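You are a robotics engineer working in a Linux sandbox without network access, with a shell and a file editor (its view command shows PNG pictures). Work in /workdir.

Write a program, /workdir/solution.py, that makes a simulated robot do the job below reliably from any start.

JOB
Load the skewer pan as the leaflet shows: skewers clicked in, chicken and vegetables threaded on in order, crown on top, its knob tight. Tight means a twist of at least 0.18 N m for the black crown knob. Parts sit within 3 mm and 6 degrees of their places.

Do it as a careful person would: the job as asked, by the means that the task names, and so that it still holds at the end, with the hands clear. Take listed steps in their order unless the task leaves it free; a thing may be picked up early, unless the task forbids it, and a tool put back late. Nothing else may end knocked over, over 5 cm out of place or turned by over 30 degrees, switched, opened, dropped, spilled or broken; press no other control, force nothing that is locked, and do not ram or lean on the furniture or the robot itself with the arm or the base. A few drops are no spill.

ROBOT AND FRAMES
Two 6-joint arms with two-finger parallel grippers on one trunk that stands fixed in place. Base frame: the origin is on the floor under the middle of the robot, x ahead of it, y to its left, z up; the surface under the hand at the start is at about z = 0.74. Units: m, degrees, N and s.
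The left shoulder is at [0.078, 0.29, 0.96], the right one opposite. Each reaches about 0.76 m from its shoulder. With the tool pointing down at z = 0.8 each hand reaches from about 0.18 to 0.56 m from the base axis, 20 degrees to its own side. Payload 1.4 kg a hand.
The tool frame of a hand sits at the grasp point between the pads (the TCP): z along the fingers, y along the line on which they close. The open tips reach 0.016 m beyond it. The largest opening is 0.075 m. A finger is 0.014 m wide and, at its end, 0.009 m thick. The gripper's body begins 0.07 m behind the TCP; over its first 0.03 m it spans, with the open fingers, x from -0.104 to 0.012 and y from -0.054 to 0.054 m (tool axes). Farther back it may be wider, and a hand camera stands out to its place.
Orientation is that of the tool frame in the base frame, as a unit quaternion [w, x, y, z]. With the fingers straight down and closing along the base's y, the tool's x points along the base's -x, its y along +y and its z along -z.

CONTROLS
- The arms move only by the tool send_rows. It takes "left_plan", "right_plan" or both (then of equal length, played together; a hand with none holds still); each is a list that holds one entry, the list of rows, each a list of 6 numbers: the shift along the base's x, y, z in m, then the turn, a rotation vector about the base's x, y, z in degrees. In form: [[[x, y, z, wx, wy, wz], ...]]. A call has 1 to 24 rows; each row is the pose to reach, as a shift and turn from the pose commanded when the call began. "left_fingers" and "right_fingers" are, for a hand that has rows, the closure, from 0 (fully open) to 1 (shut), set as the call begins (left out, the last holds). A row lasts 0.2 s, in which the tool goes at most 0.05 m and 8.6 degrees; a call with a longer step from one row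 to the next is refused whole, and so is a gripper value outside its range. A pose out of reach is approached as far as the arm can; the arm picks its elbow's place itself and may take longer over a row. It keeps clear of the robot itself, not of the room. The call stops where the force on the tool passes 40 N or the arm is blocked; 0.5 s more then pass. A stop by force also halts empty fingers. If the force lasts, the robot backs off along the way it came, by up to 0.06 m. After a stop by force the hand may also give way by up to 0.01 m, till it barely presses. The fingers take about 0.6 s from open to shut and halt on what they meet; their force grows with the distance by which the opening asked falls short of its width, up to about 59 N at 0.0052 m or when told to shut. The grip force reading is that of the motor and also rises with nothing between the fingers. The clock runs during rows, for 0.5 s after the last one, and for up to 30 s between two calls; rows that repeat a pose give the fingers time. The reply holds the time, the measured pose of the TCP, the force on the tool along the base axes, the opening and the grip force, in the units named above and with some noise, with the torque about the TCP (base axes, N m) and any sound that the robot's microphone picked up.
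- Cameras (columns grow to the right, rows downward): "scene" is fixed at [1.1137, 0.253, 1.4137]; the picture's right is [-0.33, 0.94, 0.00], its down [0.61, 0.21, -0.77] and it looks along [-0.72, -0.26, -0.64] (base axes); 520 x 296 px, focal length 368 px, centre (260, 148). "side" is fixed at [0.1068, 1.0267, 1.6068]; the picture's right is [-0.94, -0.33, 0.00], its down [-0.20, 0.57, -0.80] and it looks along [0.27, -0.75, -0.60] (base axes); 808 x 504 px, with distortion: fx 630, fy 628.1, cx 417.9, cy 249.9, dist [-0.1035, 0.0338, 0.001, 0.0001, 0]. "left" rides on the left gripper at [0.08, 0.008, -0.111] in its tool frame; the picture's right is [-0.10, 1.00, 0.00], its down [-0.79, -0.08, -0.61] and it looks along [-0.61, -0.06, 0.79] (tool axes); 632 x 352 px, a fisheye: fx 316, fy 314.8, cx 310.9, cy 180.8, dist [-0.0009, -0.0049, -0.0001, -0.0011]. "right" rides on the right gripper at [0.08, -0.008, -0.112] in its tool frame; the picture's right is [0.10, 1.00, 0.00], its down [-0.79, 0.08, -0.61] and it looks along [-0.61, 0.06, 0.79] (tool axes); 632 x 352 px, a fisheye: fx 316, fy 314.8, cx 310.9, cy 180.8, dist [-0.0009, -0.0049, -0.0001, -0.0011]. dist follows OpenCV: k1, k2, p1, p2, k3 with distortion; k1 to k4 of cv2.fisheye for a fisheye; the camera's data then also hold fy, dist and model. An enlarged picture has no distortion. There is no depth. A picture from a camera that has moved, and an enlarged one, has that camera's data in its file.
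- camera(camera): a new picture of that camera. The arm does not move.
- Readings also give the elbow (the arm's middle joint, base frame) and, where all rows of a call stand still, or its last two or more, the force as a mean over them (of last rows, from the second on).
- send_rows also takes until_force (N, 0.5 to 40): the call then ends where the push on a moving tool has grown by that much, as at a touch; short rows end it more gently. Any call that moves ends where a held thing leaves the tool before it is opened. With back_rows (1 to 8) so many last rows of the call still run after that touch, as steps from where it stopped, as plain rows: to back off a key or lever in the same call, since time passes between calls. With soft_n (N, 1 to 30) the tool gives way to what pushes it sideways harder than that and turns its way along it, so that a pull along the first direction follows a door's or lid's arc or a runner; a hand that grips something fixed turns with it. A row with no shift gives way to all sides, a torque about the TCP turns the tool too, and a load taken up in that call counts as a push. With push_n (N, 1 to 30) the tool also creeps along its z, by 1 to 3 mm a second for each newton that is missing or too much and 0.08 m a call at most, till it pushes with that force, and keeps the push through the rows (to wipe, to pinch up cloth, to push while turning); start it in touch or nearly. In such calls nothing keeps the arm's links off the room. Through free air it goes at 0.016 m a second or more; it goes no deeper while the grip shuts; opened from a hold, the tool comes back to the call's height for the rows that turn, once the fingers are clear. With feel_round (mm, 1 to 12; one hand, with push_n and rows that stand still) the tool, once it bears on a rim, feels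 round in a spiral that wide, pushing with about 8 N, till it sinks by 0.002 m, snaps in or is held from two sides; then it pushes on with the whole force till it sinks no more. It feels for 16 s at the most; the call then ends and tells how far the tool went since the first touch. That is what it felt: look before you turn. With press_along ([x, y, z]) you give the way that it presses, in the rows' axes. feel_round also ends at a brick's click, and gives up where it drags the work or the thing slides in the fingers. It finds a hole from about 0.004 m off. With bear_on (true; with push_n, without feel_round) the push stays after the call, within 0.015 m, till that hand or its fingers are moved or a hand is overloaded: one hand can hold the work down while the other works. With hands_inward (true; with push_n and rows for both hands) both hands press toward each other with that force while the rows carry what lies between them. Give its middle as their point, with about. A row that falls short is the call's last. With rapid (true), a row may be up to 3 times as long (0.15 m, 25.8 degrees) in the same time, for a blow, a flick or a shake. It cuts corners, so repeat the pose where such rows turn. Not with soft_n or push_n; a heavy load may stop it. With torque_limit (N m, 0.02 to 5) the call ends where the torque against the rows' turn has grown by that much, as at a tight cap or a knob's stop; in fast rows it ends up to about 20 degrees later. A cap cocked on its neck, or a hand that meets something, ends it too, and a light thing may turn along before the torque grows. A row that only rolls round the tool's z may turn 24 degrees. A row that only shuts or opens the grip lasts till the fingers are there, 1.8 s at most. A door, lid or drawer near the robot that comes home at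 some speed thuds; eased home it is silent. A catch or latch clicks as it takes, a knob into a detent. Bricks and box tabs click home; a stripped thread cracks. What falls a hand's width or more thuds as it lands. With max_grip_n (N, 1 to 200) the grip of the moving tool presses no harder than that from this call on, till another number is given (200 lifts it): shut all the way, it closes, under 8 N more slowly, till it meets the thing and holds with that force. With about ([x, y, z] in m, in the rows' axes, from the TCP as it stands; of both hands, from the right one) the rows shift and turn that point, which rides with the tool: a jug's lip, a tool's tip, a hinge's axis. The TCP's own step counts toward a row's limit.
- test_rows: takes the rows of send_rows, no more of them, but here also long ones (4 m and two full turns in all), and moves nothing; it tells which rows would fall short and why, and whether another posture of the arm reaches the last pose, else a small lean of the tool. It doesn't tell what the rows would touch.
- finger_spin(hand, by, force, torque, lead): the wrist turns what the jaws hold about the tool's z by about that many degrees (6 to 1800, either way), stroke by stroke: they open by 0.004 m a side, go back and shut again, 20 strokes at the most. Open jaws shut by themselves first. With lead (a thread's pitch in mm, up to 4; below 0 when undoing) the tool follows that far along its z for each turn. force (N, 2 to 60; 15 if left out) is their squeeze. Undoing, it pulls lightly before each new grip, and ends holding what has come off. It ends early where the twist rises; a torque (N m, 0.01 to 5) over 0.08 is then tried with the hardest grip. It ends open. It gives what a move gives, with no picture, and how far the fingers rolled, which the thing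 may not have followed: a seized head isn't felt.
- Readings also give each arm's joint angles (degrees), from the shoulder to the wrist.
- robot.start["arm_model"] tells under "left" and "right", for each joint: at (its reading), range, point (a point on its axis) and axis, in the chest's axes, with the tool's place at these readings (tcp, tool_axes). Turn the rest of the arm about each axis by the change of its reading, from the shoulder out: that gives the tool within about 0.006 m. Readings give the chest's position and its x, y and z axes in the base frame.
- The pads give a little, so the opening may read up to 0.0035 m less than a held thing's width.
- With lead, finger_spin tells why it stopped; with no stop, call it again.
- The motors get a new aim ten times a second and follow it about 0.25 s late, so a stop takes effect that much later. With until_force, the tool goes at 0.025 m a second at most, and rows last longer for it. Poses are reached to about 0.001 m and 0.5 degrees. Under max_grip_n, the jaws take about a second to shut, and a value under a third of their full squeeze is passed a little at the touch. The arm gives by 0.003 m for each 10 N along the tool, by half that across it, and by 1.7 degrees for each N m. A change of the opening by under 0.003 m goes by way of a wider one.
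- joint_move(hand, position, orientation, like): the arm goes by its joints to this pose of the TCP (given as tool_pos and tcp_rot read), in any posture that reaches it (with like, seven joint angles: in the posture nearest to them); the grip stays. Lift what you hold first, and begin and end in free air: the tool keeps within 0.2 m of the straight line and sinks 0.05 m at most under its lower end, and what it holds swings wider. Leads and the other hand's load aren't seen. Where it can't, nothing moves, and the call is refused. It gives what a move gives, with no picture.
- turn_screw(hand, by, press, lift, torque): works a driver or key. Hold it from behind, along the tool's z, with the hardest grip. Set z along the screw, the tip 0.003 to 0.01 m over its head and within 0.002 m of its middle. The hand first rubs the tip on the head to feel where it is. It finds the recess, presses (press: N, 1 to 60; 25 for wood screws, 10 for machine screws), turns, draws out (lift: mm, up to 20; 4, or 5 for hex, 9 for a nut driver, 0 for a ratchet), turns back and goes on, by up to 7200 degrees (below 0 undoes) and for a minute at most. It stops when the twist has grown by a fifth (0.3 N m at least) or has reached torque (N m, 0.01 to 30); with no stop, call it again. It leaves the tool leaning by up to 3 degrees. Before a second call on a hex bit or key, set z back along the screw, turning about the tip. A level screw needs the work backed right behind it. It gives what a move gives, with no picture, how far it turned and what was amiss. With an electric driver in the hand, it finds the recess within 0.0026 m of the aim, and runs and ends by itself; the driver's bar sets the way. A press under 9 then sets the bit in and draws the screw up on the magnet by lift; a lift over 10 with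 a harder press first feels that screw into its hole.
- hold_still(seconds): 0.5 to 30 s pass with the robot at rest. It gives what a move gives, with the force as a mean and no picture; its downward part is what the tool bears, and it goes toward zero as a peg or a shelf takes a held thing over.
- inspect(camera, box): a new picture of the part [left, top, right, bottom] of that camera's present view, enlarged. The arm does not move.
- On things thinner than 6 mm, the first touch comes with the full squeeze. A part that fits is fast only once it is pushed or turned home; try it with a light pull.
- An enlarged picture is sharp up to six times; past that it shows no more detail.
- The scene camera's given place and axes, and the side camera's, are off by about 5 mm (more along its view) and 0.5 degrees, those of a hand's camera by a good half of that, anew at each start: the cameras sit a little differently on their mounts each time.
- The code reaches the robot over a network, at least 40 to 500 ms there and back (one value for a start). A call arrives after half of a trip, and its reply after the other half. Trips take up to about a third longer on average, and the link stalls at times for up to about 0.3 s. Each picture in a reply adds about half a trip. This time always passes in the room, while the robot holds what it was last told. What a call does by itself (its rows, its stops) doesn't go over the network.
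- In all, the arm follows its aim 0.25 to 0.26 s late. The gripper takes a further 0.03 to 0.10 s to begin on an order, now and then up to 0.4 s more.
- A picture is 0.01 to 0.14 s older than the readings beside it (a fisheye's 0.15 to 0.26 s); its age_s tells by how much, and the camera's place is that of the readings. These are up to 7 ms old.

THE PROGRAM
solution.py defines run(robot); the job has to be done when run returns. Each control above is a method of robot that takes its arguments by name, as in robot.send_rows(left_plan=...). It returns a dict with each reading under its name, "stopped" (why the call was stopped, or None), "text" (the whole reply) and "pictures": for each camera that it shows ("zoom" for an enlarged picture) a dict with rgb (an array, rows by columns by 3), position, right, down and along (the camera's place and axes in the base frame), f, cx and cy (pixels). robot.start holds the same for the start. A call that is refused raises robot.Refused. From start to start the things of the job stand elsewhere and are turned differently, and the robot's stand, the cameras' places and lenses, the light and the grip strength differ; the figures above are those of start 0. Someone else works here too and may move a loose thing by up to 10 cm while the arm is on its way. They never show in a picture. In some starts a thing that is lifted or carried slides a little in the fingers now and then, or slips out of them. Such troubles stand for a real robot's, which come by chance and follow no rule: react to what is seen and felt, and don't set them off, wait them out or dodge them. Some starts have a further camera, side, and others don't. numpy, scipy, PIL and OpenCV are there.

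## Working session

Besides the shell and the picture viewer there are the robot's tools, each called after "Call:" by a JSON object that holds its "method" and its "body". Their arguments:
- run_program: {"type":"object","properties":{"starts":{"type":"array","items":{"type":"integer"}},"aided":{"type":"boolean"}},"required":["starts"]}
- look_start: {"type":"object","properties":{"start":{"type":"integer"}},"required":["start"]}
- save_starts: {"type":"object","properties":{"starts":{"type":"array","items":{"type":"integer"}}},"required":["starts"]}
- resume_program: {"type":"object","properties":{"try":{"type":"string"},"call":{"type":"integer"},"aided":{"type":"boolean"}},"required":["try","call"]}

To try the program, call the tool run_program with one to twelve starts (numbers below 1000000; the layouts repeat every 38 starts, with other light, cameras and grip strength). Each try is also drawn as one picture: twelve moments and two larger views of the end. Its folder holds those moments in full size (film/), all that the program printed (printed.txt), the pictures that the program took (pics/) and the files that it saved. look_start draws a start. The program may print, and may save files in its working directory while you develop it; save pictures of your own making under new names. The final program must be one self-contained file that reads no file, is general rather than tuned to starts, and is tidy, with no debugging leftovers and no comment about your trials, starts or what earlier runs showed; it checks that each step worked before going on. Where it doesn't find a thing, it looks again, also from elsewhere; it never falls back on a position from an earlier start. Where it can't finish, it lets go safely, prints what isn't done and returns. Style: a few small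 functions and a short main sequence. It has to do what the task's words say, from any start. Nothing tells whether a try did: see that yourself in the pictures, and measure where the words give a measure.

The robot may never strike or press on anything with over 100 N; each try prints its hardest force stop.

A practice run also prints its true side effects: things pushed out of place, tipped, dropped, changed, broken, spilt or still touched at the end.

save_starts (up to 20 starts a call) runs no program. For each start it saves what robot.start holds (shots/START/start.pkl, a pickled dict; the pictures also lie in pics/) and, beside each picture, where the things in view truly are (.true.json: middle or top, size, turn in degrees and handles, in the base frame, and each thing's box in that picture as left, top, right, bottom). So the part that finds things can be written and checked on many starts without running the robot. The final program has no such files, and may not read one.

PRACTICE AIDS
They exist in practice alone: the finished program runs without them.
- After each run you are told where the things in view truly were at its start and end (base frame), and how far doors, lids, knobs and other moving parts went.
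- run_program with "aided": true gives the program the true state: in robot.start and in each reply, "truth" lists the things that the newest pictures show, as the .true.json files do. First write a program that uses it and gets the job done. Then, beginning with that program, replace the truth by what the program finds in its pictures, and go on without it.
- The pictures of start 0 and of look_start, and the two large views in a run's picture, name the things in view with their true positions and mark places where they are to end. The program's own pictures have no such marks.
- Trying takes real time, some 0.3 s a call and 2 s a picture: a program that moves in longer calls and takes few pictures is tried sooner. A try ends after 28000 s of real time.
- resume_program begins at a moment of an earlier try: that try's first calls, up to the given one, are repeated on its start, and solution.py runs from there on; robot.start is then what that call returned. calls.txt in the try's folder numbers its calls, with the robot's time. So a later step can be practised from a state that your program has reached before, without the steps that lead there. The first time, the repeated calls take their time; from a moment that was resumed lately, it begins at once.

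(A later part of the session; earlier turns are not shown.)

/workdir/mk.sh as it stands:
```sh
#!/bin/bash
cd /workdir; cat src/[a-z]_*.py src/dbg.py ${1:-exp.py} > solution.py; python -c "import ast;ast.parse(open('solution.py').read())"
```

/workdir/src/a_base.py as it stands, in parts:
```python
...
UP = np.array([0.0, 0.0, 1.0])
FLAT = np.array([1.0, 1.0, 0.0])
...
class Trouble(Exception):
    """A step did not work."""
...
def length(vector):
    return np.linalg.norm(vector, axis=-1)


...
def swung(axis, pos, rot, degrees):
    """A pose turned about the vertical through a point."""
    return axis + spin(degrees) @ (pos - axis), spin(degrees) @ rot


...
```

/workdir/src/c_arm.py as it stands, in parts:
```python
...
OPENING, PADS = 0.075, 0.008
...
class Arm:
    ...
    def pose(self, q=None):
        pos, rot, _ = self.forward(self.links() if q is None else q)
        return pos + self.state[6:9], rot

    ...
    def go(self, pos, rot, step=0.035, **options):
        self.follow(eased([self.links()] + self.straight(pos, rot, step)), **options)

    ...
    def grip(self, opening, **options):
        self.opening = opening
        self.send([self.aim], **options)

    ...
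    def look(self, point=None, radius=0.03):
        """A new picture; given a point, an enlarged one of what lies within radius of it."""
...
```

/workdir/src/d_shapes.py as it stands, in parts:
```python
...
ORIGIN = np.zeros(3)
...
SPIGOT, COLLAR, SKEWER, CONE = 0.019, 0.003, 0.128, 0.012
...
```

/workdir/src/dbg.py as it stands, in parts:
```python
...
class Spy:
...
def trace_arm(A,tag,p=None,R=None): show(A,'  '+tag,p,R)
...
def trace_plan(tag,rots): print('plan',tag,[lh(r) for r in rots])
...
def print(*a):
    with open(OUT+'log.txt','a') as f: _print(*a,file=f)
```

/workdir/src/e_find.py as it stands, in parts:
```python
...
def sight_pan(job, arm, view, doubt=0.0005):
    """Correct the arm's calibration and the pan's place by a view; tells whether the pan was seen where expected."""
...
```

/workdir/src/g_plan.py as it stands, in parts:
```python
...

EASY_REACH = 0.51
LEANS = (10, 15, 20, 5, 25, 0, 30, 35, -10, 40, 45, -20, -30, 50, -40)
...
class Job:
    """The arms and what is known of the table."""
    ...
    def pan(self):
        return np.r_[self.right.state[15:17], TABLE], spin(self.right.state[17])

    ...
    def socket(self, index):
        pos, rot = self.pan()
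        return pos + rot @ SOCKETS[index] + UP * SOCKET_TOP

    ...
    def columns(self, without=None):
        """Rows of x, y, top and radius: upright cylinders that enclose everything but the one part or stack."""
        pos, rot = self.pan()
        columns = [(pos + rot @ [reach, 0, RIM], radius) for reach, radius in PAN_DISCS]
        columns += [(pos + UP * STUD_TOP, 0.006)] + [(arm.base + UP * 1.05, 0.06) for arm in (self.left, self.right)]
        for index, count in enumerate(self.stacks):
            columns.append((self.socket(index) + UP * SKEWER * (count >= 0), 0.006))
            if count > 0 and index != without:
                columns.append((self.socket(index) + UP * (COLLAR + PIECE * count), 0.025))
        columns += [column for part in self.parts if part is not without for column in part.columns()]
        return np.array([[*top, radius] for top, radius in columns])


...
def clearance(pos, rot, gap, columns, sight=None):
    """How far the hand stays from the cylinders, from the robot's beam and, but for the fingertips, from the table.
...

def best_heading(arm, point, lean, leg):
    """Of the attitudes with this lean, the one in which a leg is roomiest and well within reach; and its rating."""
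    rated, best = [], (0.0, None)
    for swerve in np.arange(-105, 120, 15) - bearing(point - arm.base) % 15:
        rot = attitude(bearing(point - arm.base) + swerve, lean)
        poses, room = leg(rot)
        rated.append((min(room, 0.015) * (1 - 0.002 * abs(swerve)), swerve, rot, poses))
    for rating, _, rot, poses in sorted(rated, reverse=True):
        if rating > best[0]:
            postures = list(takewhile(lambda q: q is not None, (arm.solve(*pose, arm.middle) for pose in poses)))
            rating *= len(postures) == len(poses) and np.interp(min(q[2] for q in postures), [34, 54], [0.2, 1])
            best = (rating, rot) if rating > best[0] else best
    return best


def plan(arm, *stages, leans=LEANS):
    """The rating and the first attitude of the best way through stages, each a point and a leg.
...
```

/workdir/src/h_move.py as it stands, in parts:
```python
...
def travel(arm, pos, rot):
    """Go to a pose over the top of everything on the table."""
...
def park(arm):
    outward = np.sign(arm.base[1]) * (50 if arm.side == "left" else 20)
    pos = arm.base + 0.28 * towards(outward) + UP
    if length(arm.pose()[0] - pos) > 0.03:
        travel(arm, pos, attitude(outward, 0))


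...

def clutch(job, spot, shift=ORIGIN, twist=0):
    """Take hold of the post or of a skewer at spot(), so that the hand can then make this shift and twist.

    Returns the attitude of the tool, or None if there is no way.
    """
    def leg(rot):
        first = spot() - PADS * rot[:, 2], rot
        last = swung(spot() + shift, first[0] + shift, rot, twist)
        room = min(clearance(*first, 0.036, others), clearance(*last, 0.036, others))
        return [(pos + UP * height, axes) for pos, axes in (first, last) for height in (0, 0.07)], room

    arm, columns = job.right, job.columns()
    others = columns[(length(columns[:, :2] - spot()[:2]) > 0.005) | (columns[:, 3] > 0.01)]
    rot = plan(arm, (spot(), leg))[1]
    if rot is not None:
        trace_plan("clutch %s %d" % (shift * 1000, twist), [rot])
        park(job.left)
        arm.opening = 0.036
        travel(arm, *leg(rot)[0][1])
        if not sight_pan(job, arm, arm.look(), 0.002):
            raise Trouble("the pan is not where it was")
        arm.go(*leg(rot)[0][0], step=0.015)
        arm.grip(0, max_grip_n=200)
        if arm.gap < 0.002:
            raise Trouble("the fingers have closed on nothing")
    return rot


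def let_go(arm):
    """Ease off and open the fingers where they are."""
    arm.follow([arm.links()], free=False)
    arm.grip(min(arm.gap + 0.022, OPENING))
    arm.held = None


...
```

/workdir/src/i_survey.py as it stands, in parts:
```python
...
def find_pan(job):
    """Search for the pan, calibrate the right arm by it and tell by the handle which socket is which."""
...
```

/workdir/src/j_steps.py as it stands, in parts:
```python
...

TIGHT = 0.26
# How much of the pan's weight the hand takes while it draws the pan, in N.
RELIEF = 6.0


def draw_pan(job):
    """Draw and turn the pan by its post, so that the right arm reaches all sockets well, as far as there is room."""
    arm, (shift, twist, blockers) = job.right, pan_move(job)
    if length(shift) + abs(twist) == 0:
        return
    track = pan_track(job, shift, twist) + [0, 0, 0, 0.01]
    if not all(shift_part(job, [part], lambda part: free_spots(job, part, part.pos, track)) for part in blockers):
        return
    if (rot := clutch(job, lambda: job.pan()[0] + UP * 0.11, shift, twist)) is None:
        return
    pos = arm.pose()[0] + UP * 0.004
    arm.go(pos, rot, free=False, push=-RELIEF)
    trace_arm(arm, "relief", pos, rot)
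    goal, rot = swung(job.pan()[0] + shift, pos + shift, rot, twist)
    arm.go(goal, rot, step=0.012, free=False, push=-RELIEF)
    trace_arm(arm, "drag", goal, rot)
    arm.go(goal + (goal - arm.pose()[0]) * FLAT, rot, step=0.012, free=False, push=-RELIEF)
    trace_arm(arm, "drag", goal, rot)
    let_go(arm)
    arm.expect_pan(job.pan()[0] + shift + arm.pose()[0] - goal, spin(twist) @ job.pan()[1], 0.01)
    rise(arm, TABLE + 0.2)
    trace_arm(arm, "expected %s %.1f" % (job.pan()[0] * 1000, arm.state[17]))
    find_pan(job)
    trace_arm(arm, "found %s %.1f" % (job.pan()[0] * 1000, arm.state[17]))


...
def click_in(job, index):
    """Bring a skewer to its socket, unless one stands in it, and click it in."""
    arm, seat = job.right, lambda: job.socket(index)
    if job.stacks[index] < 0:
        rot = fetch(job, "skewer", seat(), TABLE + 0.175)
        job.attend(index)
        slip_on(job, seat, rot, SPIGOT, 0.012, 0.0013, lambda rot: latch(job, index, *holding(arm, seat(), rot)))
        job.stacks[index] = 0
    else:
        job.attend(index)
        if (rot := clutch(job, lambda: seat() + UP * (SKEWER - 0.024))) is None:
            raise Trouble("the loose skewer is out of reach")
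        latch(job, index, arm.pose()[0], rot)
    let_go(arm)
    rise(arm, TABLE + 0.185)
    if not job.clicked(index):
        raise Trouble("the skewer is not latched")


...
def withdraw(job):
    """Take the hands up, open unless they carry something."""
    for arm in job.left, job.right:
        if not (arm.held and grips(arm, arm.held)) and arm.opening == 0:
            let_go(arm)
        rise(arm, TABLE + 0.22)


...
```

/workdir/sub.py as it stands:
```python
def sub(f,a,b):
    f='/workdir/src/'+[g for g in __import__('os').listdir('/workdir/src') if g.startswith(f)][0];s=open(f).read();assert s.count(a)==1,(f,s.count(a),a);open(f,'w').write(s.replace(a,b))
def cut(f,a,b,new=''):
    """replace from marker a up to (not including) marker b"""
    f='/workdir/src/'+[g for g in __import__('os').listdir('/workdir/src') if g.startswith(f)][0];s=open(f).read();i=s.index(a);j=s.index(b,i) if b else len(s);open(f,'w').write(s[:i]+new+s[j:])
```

```bash
cd /workdir && grep -v "^  \[\|peaks\|votes" runs/037_start9/log.txt | cut -c1-110
```

```text
relief 3
plan clutch [0.0 0.0 0.0] 45 [(30, -15)]
  relief t 48.2 err [ 0.5  0.1 -3.9] [0.0 0.0 0.4] F [-0.5, 2.0, -9.6] gap 0.0117 []
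  drag t 51.1 err [ 0.3 -0.4 -3.7] [-0.0 -0.0 -0.4] F [-11.2, -1.4, -4.5] gap 0.0116 []
  drag t 52.2 err [ 0.5 -0.8 -3.8] [ 0.0 -0.0  0.0] F [-11.4, -0.9, -12.6] gap 0.0116 []
  expected [ 583.7 -184.8  740.0] -39.3 t 57.4 p [ 580.4 -186.9  940.0] F [-15.2, -1.7, -4.1] gap 0.0335 []
  found [ 584.4 -182.9  740.0] -83.7 t 83.4 p [ 438.3 -208.7  998.7] F [-9.3, -4.2, -5.2] gap 0.0335 []
relief 6
plan clutch [0.0 0.0 0.0] 45 [(35, 0)]
  relief t 94.5 err [ 0.4  0.4 -3.0] [0.1 0.3 0.6] F [7.7, 3.7, -8.1] gap 0.0115 []
  drag t 97.4 err [-0.2 -1.4 -2.4] [-0.4  0.2 -0.9] F [-17.2, 1.8, -6.8] gap 0.0115 []
  drag t 98.5 err [-0.1 -0.9 -2.3] [-0.4  0.2 -0.4] F [-17.0, 1.4, -6.6] gap 0.0115 []
  expected [ 583.0 -185.3  740.0] -38.6 t 103.0 p [ 579.5 -189.8  936.9] F [-13.9, -0.7, -3.5] gap 0.0332 []
  found [ 584.4 -183.7  740.0] -83.0 t 130.0 p [ 438.9 -209.8  999.2] F [-9.4, -3.8, -3.8] gap 0.0332 []
relief 9
plan clutch [0.0 0.0 0.0] -45 [(35, 30)]
  relief t 141.0 err [ 1.5  0.8 -1.6] [ 0.2 -0.3  0.1] F [9.6, -0.2, -12.1] gap 0.0113 []
  drag t 143.9 err [-1.6  4.1 -1.4] [0.2 0.2 2.2] F [-14.9, -5.6, -10.0] gap 0.0113 []
  drag t 145.0 err [-1.1  3.6 -1.7] [0.2 0.2 2.1] F [-13.5, -2.4, -9.9] gap 0.0113 []
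  expected [ 582.7 -181.4  740.0] -128.2 t 149.7 p [ 577.2 -180.8  936.8] F [-1.5, -0.6, -5.0] gap 0.0336 []
  found [ 580.0 -178.0  740.0] -98.1 t 176.0 p [ 439.7 -206.5  999.9] F [-9.6, -2.8, -3.4] gap 0.0336 []
relief 6
plan clutch [30.0  0.0  0.0] 45 [(35, -30)]
  relief t 188.7 err [ 0.9 -0.4 -2.6] [ 0.2 -0.2 -0.4] F [14.2, 5.5, -5.8] gap 0.0113 []
  drag t 191.7 err [-21.9  -0.0  -2.7] [-1.1  4.5  0.2] F [-21.7, -1.7, -3.7] gap 0.0113 []
  drag t 193.8 err [-2.3  1.6 -1.8] [-1.0  5.1  0.9] F [-24.5, -1.3, -3.3] gap 0.0113 []
  expected [ 604.9 -177.6  740.0] -53.4 t 198.5 p [ 600.4 -178.8  940.2] F [-14.2, -1.2, -3.8] gap 0.0335 []
  found [ 602.4 -178.7  740.0] -100.4 t 220.2 p [ 461.7 -202.2 1000.8] F [-10.5, -4.4, -6.0] gap 0.0335 []
```

```bash
cd /workdir && cat > e8.py <<'EOF'
from sub import *
cut('h_','def clutch','def let_go','''def clutch(job, *legs):
    """Take hold of the pan or of a skewer in it by the best of these legs, whose first pose is the hold.

    Returns the attitude of the tool, or None if there is no way.
    """
    arm = job.right
    _, rot, leg = max(((*plan(arm, (job.pan()[0], leg)), leg) for leg in legs), key=lambda option: option[0])
    if rot is not None:
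        trace_plan("clutch %.1f" % (_ * 1000), [rot])
        park(job.left)
        arm.opening = PINCH
        travel(arm, leg(rot)[0][0][0] + UP * 0.06, rot)
        if not sight_pan(job, arm, arm.look(), 0.002):
            raise Trouble("the pan is not where it was")
        pos = leg(rot)[0][0][0]
        arm.go(pos + UP * 0.03, rot)
        arm.go(pos, rot, step=0.006, free=False)
        trace_arm(arm, "clutch", pos, rot)
        if length(arm.pose()[0] - pos) > 0.008:
            raise Trouble("the fingers are in the way of something")
        arm.grip(0, max_grip_n=200)
    return rot


''')
sub('g_','def best_heading','''def towing(job, side, shift, twist):
    """The leg that pinches the pan's rim, on one side of the hand's heading, and moves the pan."""
    def leg(rot):
        middle = job.pan()[0]
        pos = middle + side * 0.098 * rot[:, 1] + UP * 0.013 - PADS * rot[:, 2]
        last = swung(middle + shift, pos + shift, rot, twist)
        room = min(clearance(pos, rot, PINCH, columns[1:]), clearance(*last, PINCH, loose))
        return [(pos, rot), (pos + UP * 0.06, rot), last, (last[0] + UP * 0.04, last[1])], room

    columns = job.columns()
    loose = columns[length(columns[:, :2] - job.pan()[0][:2]) > 0.101]
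    return leg


def pressing(job, index):
    """The leg that takes the skewer in a socket by its upper end."""
    def leg(rot):
        pos = job.socket(index) + UP * (SKEWER - 0.024) - PADS * rot[:, 2]
        return [(pos, rot), (pos + UP * 0.06, rot)], clearance(pos, rot, PINCH, others)

    columns = job.columns()
    others = columns[(length(columns[:, :2] - job.socket(index)[:2]) > 0.005) | (columns[:, 3] > 0.01)]
    return leg


def best_heading''')
sub('g_','EASY_REACH = 0.51','EASY_REACH, PINCH = 0.51, 0.024')
sub('g_','''            columns.append((self.socket(index) + UP * SKEWER * (count >= 0), 0.006))
''','''            columns += [(self.socket(index) + UP * SKEWER * (count >= 0), 0.006), (self.socket(index), 0.011)]
''')
cut('j_','# How much of the pan','\n\n\ndef draw_pan','')
cut('j_','    if (rot := clutch(job, lambda: job.pan()','    let_go(arm)','''    if (rot := clutch(job, *[towing(job, side, shift, twist) for side in (-1, 1)])) is None:
        return
    middle, pos = job.pan()[0], arm.pose()[0]
    for share in 0.34, 0.67, 1:
        goal, axes = swung(middle + share * shift, pos + share * shift, rot, share * twist)
        arm.go(goal, axes, step=0.01, free=False)
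    trace_arm(arm, "drag", goal, axes)
    arm.go(goal + (goal - arm.pose()[0]) * FLAT, axes, step=0.01, free=False)
    trace_arm(arm, "drag", goal, axes)
''')
sub('j_','by its post,','by its rim,')
sub('j_','clutch(job, lambda: seat() + UP * (SKEWER - 0.024))','clutch(job, pressing(job, index))')
sub('j_','TIGHT = 0.26\n\n\n\n','TIGHT = 0.26\n\n\n')
EOF
python e8.py; cat > exp.py <<'EOF'
def run(robot):
    robot=Spy(robot);job=Job(robot);R=job.right
    find_pan(job);job.places=[[0,-1],[1,-1],[1,1],[0,1]]
    for mv in (ORIGIN,45,[]),(np.array([-.03,-.03,0]),0,[]),(np.array([0,.03,0]),-30,[]),(np.array([.02,0,0]),45,[]):
        globals()['pan_move']=lambda job:mv
        try: draw_pan(job)
        except Trouble as t: print(t);withdraw(job);find_pan(job)
    park(R)
EOF
./mk.sh
```

```text
(no output)
```

Call:
{"method": "run_program", "body": {"starts": [9], "aided": true}}

```text
start 9: the program ran to its end; ended at 242 s after 112 calls; force stops 0; side effects: none; picture: runs/038_start9/film.png
truly, at the start (base frame, m): skewer pan middle [0.589, -0.215, 0.821], turned -84.0 degrees; squash round middle [0.395, -0.001, 0.761], turned -90.0 degrees; chicken chunk middle [0.328, 0.274, 0.751], turned 86.0 degrees; courgette round middle [0.392, 0.085, 0.761], turned -32.0 degrees; carrot round middle [0.346, -0.093, 0.751], turned 104.0 degrees; courgette round middle [0.409, 0.321, 0.751], turned -111.0 degrees; chicken chunk middle [0.447, 0.207, 0.761], turned 72.0 degrees; courgette round middle [0.664, 0.016, 0.751], turned -174.0 degrees; squash round middle [0.474, -0.026, 0.761], turned 23.0 degrees; carrot round middle [0.498, 0.306, 0.751], turned -117.0 degrees; chicken chunk middle [0.716, 0.173, 0.751], turned 62.0 degrees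; carrot round middle [0.667, 0.261, 0.751], turned -122.0 degrees; squash round middle [0.482, 0.062, 0.761], turned 116.0 degrees; three-armed crown middle [0.367, -0.375, 0.749], turned -4.0 degrees; steel skewer middle [0.406, -0.159, 0.823], turned -101.0 degrees; steel skewer middle [0.398, -0.203, 0.823], turned -101.0 degrees
truly, at the end (base frame, m): skewer pan middle [0.615, -0.239, 0.821], turned -29.0 degrees; squash round middle [0.395, -0.001, 0.761], turned -90.0 degrees; chicken chunk middle [0.328, 0.274, 0.751], turned 86.0 degrees; courgette round middle [0.392, 0.085, 0.761], turned -32.0 degrees; carrot round middle [0.346, -0.093, 0.751], turned 104.0 degrees; courgette round middle [0.409, 0.321, 0.751], turned -111.0 degrees; chicken chunk middle [0.447, 0.207, 0.761], turned 72.0 degrees; courgette round middle [0.664, 0.016, 0.751], turned -174.0 degrees; squash round middle [0.474, -0.026, 0.761], turned 23.0 degrees; carrot round middle [0.498, 0.306, 0.751], turned -117.0 degrees; chicken chunk middle [0.716, 0.173, 0.751], turned 62.0 degrees; carrot round middle [0.667, 0.261, 0.751], turned -122.0 degrees; squash round middle [0.482, 0.062, 0.761], turned 116.0 degrees; three-armed crown middle [0.367, -0.375, 0.749], turned -4.0 degrees; steel skewer middle [0.406, -0.159, 0.823], turned -101.0 degrees; steel skewer middle [0.398, -0.203, 0.823], turned -101.0 degrees
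```

```bash
cd /workdir && grep -v "^  \[\|peaks\|votes" runs/038_start9/log.txt | cut -c1-110
```

```text
plan clutch 13.1 [(10, 75)]
  clutch t 48.3 err [-0.3  0.9  0.3] [-0.0 -0.2  0.1] F [0.0, 1.0, 3.9] gap 0.0235 []
  drag t 55.4 err [  4.9 -10.4   0.9] [-0.4 -0.6 -6.0] F [-11.3, -1.6, 0.6] gap 0.0089 []
  drag t 57.0 err [  4.6 -12.1   1.3] [-1.2 -1.4 -5.9] F [13.0, -3.7, -3.7] gap 0.0089 []
  expected [ 586.9 -196.6  740.0] -39.8 t 62.1 p [ 506.0 -243.4  923.3] F [-11.7, -1.9, -3.1] gap 0.0307 []
  found [ 597.2 -210.9  740.0] -49.3 t 91.1 p [ 444.1 -217.5 1000.4] F [-8.8, -3.7, -5.0] gap 0.0307 []
plan clutch 14.4 [(20, 30)]
  clutch t 100.2 err [ 0.2 -1.0  0.8] [-0.2 -0.2  0.1] F [0.7, -0.8, 4.7] gap 0.0239 []
  drag t 106.2 err [12.1 14.5  1.1] [ 0.5 -4.0  2.1] F [11.5, 7.5, -5.6] gap 0.0094 []
  drag t 107.9 err [-1.5  0.9  1.1] [ 0.8 -3.5  3.3] F [8.7, 7.3, -4.3] gap 0.0093 []
  expected [ 564.6 -239.4  740.0] -49.5 t 113.0 p [ 514.3 -159.6  937.1] F [-1.4, 0.7, -4.2] gap 0.0311 []
  found [ 582.4 -226.8  740.0] -37.1 t 138.4 p [ 418.0 -250.2  999.7] F [-8.7, -2.1, -3.7] gap 0.0311 []
plan clutch 13.9 [(10, -30)]
  clutch t 148.2 err [0.5 0.3 0.9] [-0.1 -0.2 -0.1] F [0.5, -1.3, 3.4] gap 0.0242 []
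  drag t 155.5 err [  3.9 -11.7   1.6] [-2.0 -0.9  0.8] F [6.9, -2.6, -4.7] gap 0.0088 []
  drag t 157.0 err [ 1.1 -3.8  1.5] [-2.0 -0.7 -0.9] F [8.2, -4.6, -1.7] gap 0.0086 []
  expected [ 581.5 -201.6  740.0] -66.8 t 162.1 p [ 498.4 -247.0  937.3] F [-11.6, -2.7, -4.3] gap 0.0305 []
  found [ 577.8 -193.5  740.0] -59.7 t 188.9 p [ 438.3 -222.8 1001.6] F [-8.6, -4.1, -4.1] gap 0.0305 []
plan clutch 11.4 [(15, 30)]
  clutch t 198.4 err [ 1.2 -0.1  1.9] [-0.0 -0.4  0.3] F [-0.1, 2.0, 3.2] gap 0.0237 []
  drag t 205.3 err [-2.8 -7.0  2.7] [-0.6  1.4 -5.7] F [5.1, 3.7, -1.7] gap 0.0086 []
  drag t 206.6 err [-3.5 -7.7  3.0] [-1.1  2.8 -5.7] F [-11.0, -5.9, 4.7] gap 0.0087 []
  expected [ 596.0 -200.1  740.0] -14.8 t 211.7 p [ 506.1 -176.5  940.8] F [-15.7, -3.2, -5.2] gap 0.0305 []
  found [ 586.0 -224.7  740.0] -28.9 t 237.9 p [ 452.6 -219.3  999.4] F [-10.9, -3.5, -5.0] gap 0.0305 []
```

```bash
cd /workdir; wc -l src/*.py exp.py; cat mk.sh; ls runs | tail -20
```

```text
   85 src/a_base.py
  133 src/b_view.py
  214 src/c_arm.py
  176 src/d_shapes.py
   80 src/dbg.py
   85 src/e_find.py
  144 src/f_search.py
  258 src/g_plan.py
  250 src/h_move.py
  130 src/i_survey.py
  304 src/j_steps.py
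    8 exp.py
 1867 total
#!/bin/bash
cd /workdir; cat src/[a-z]_*.py src/dbg.py ${1:-exp.py} > solution.py; python -c "import ast;ast.parse(open('solution.py').read())"
031_start5
031_start7
032_start7
033_start0
033_start14
033_start15
033_start16
033_start17
033_start18
033_start19
033_start2
033_start20
033_start21
033_start22
033_start23
034_start20
035_start20
036_start20
037_start9
038_start9
```

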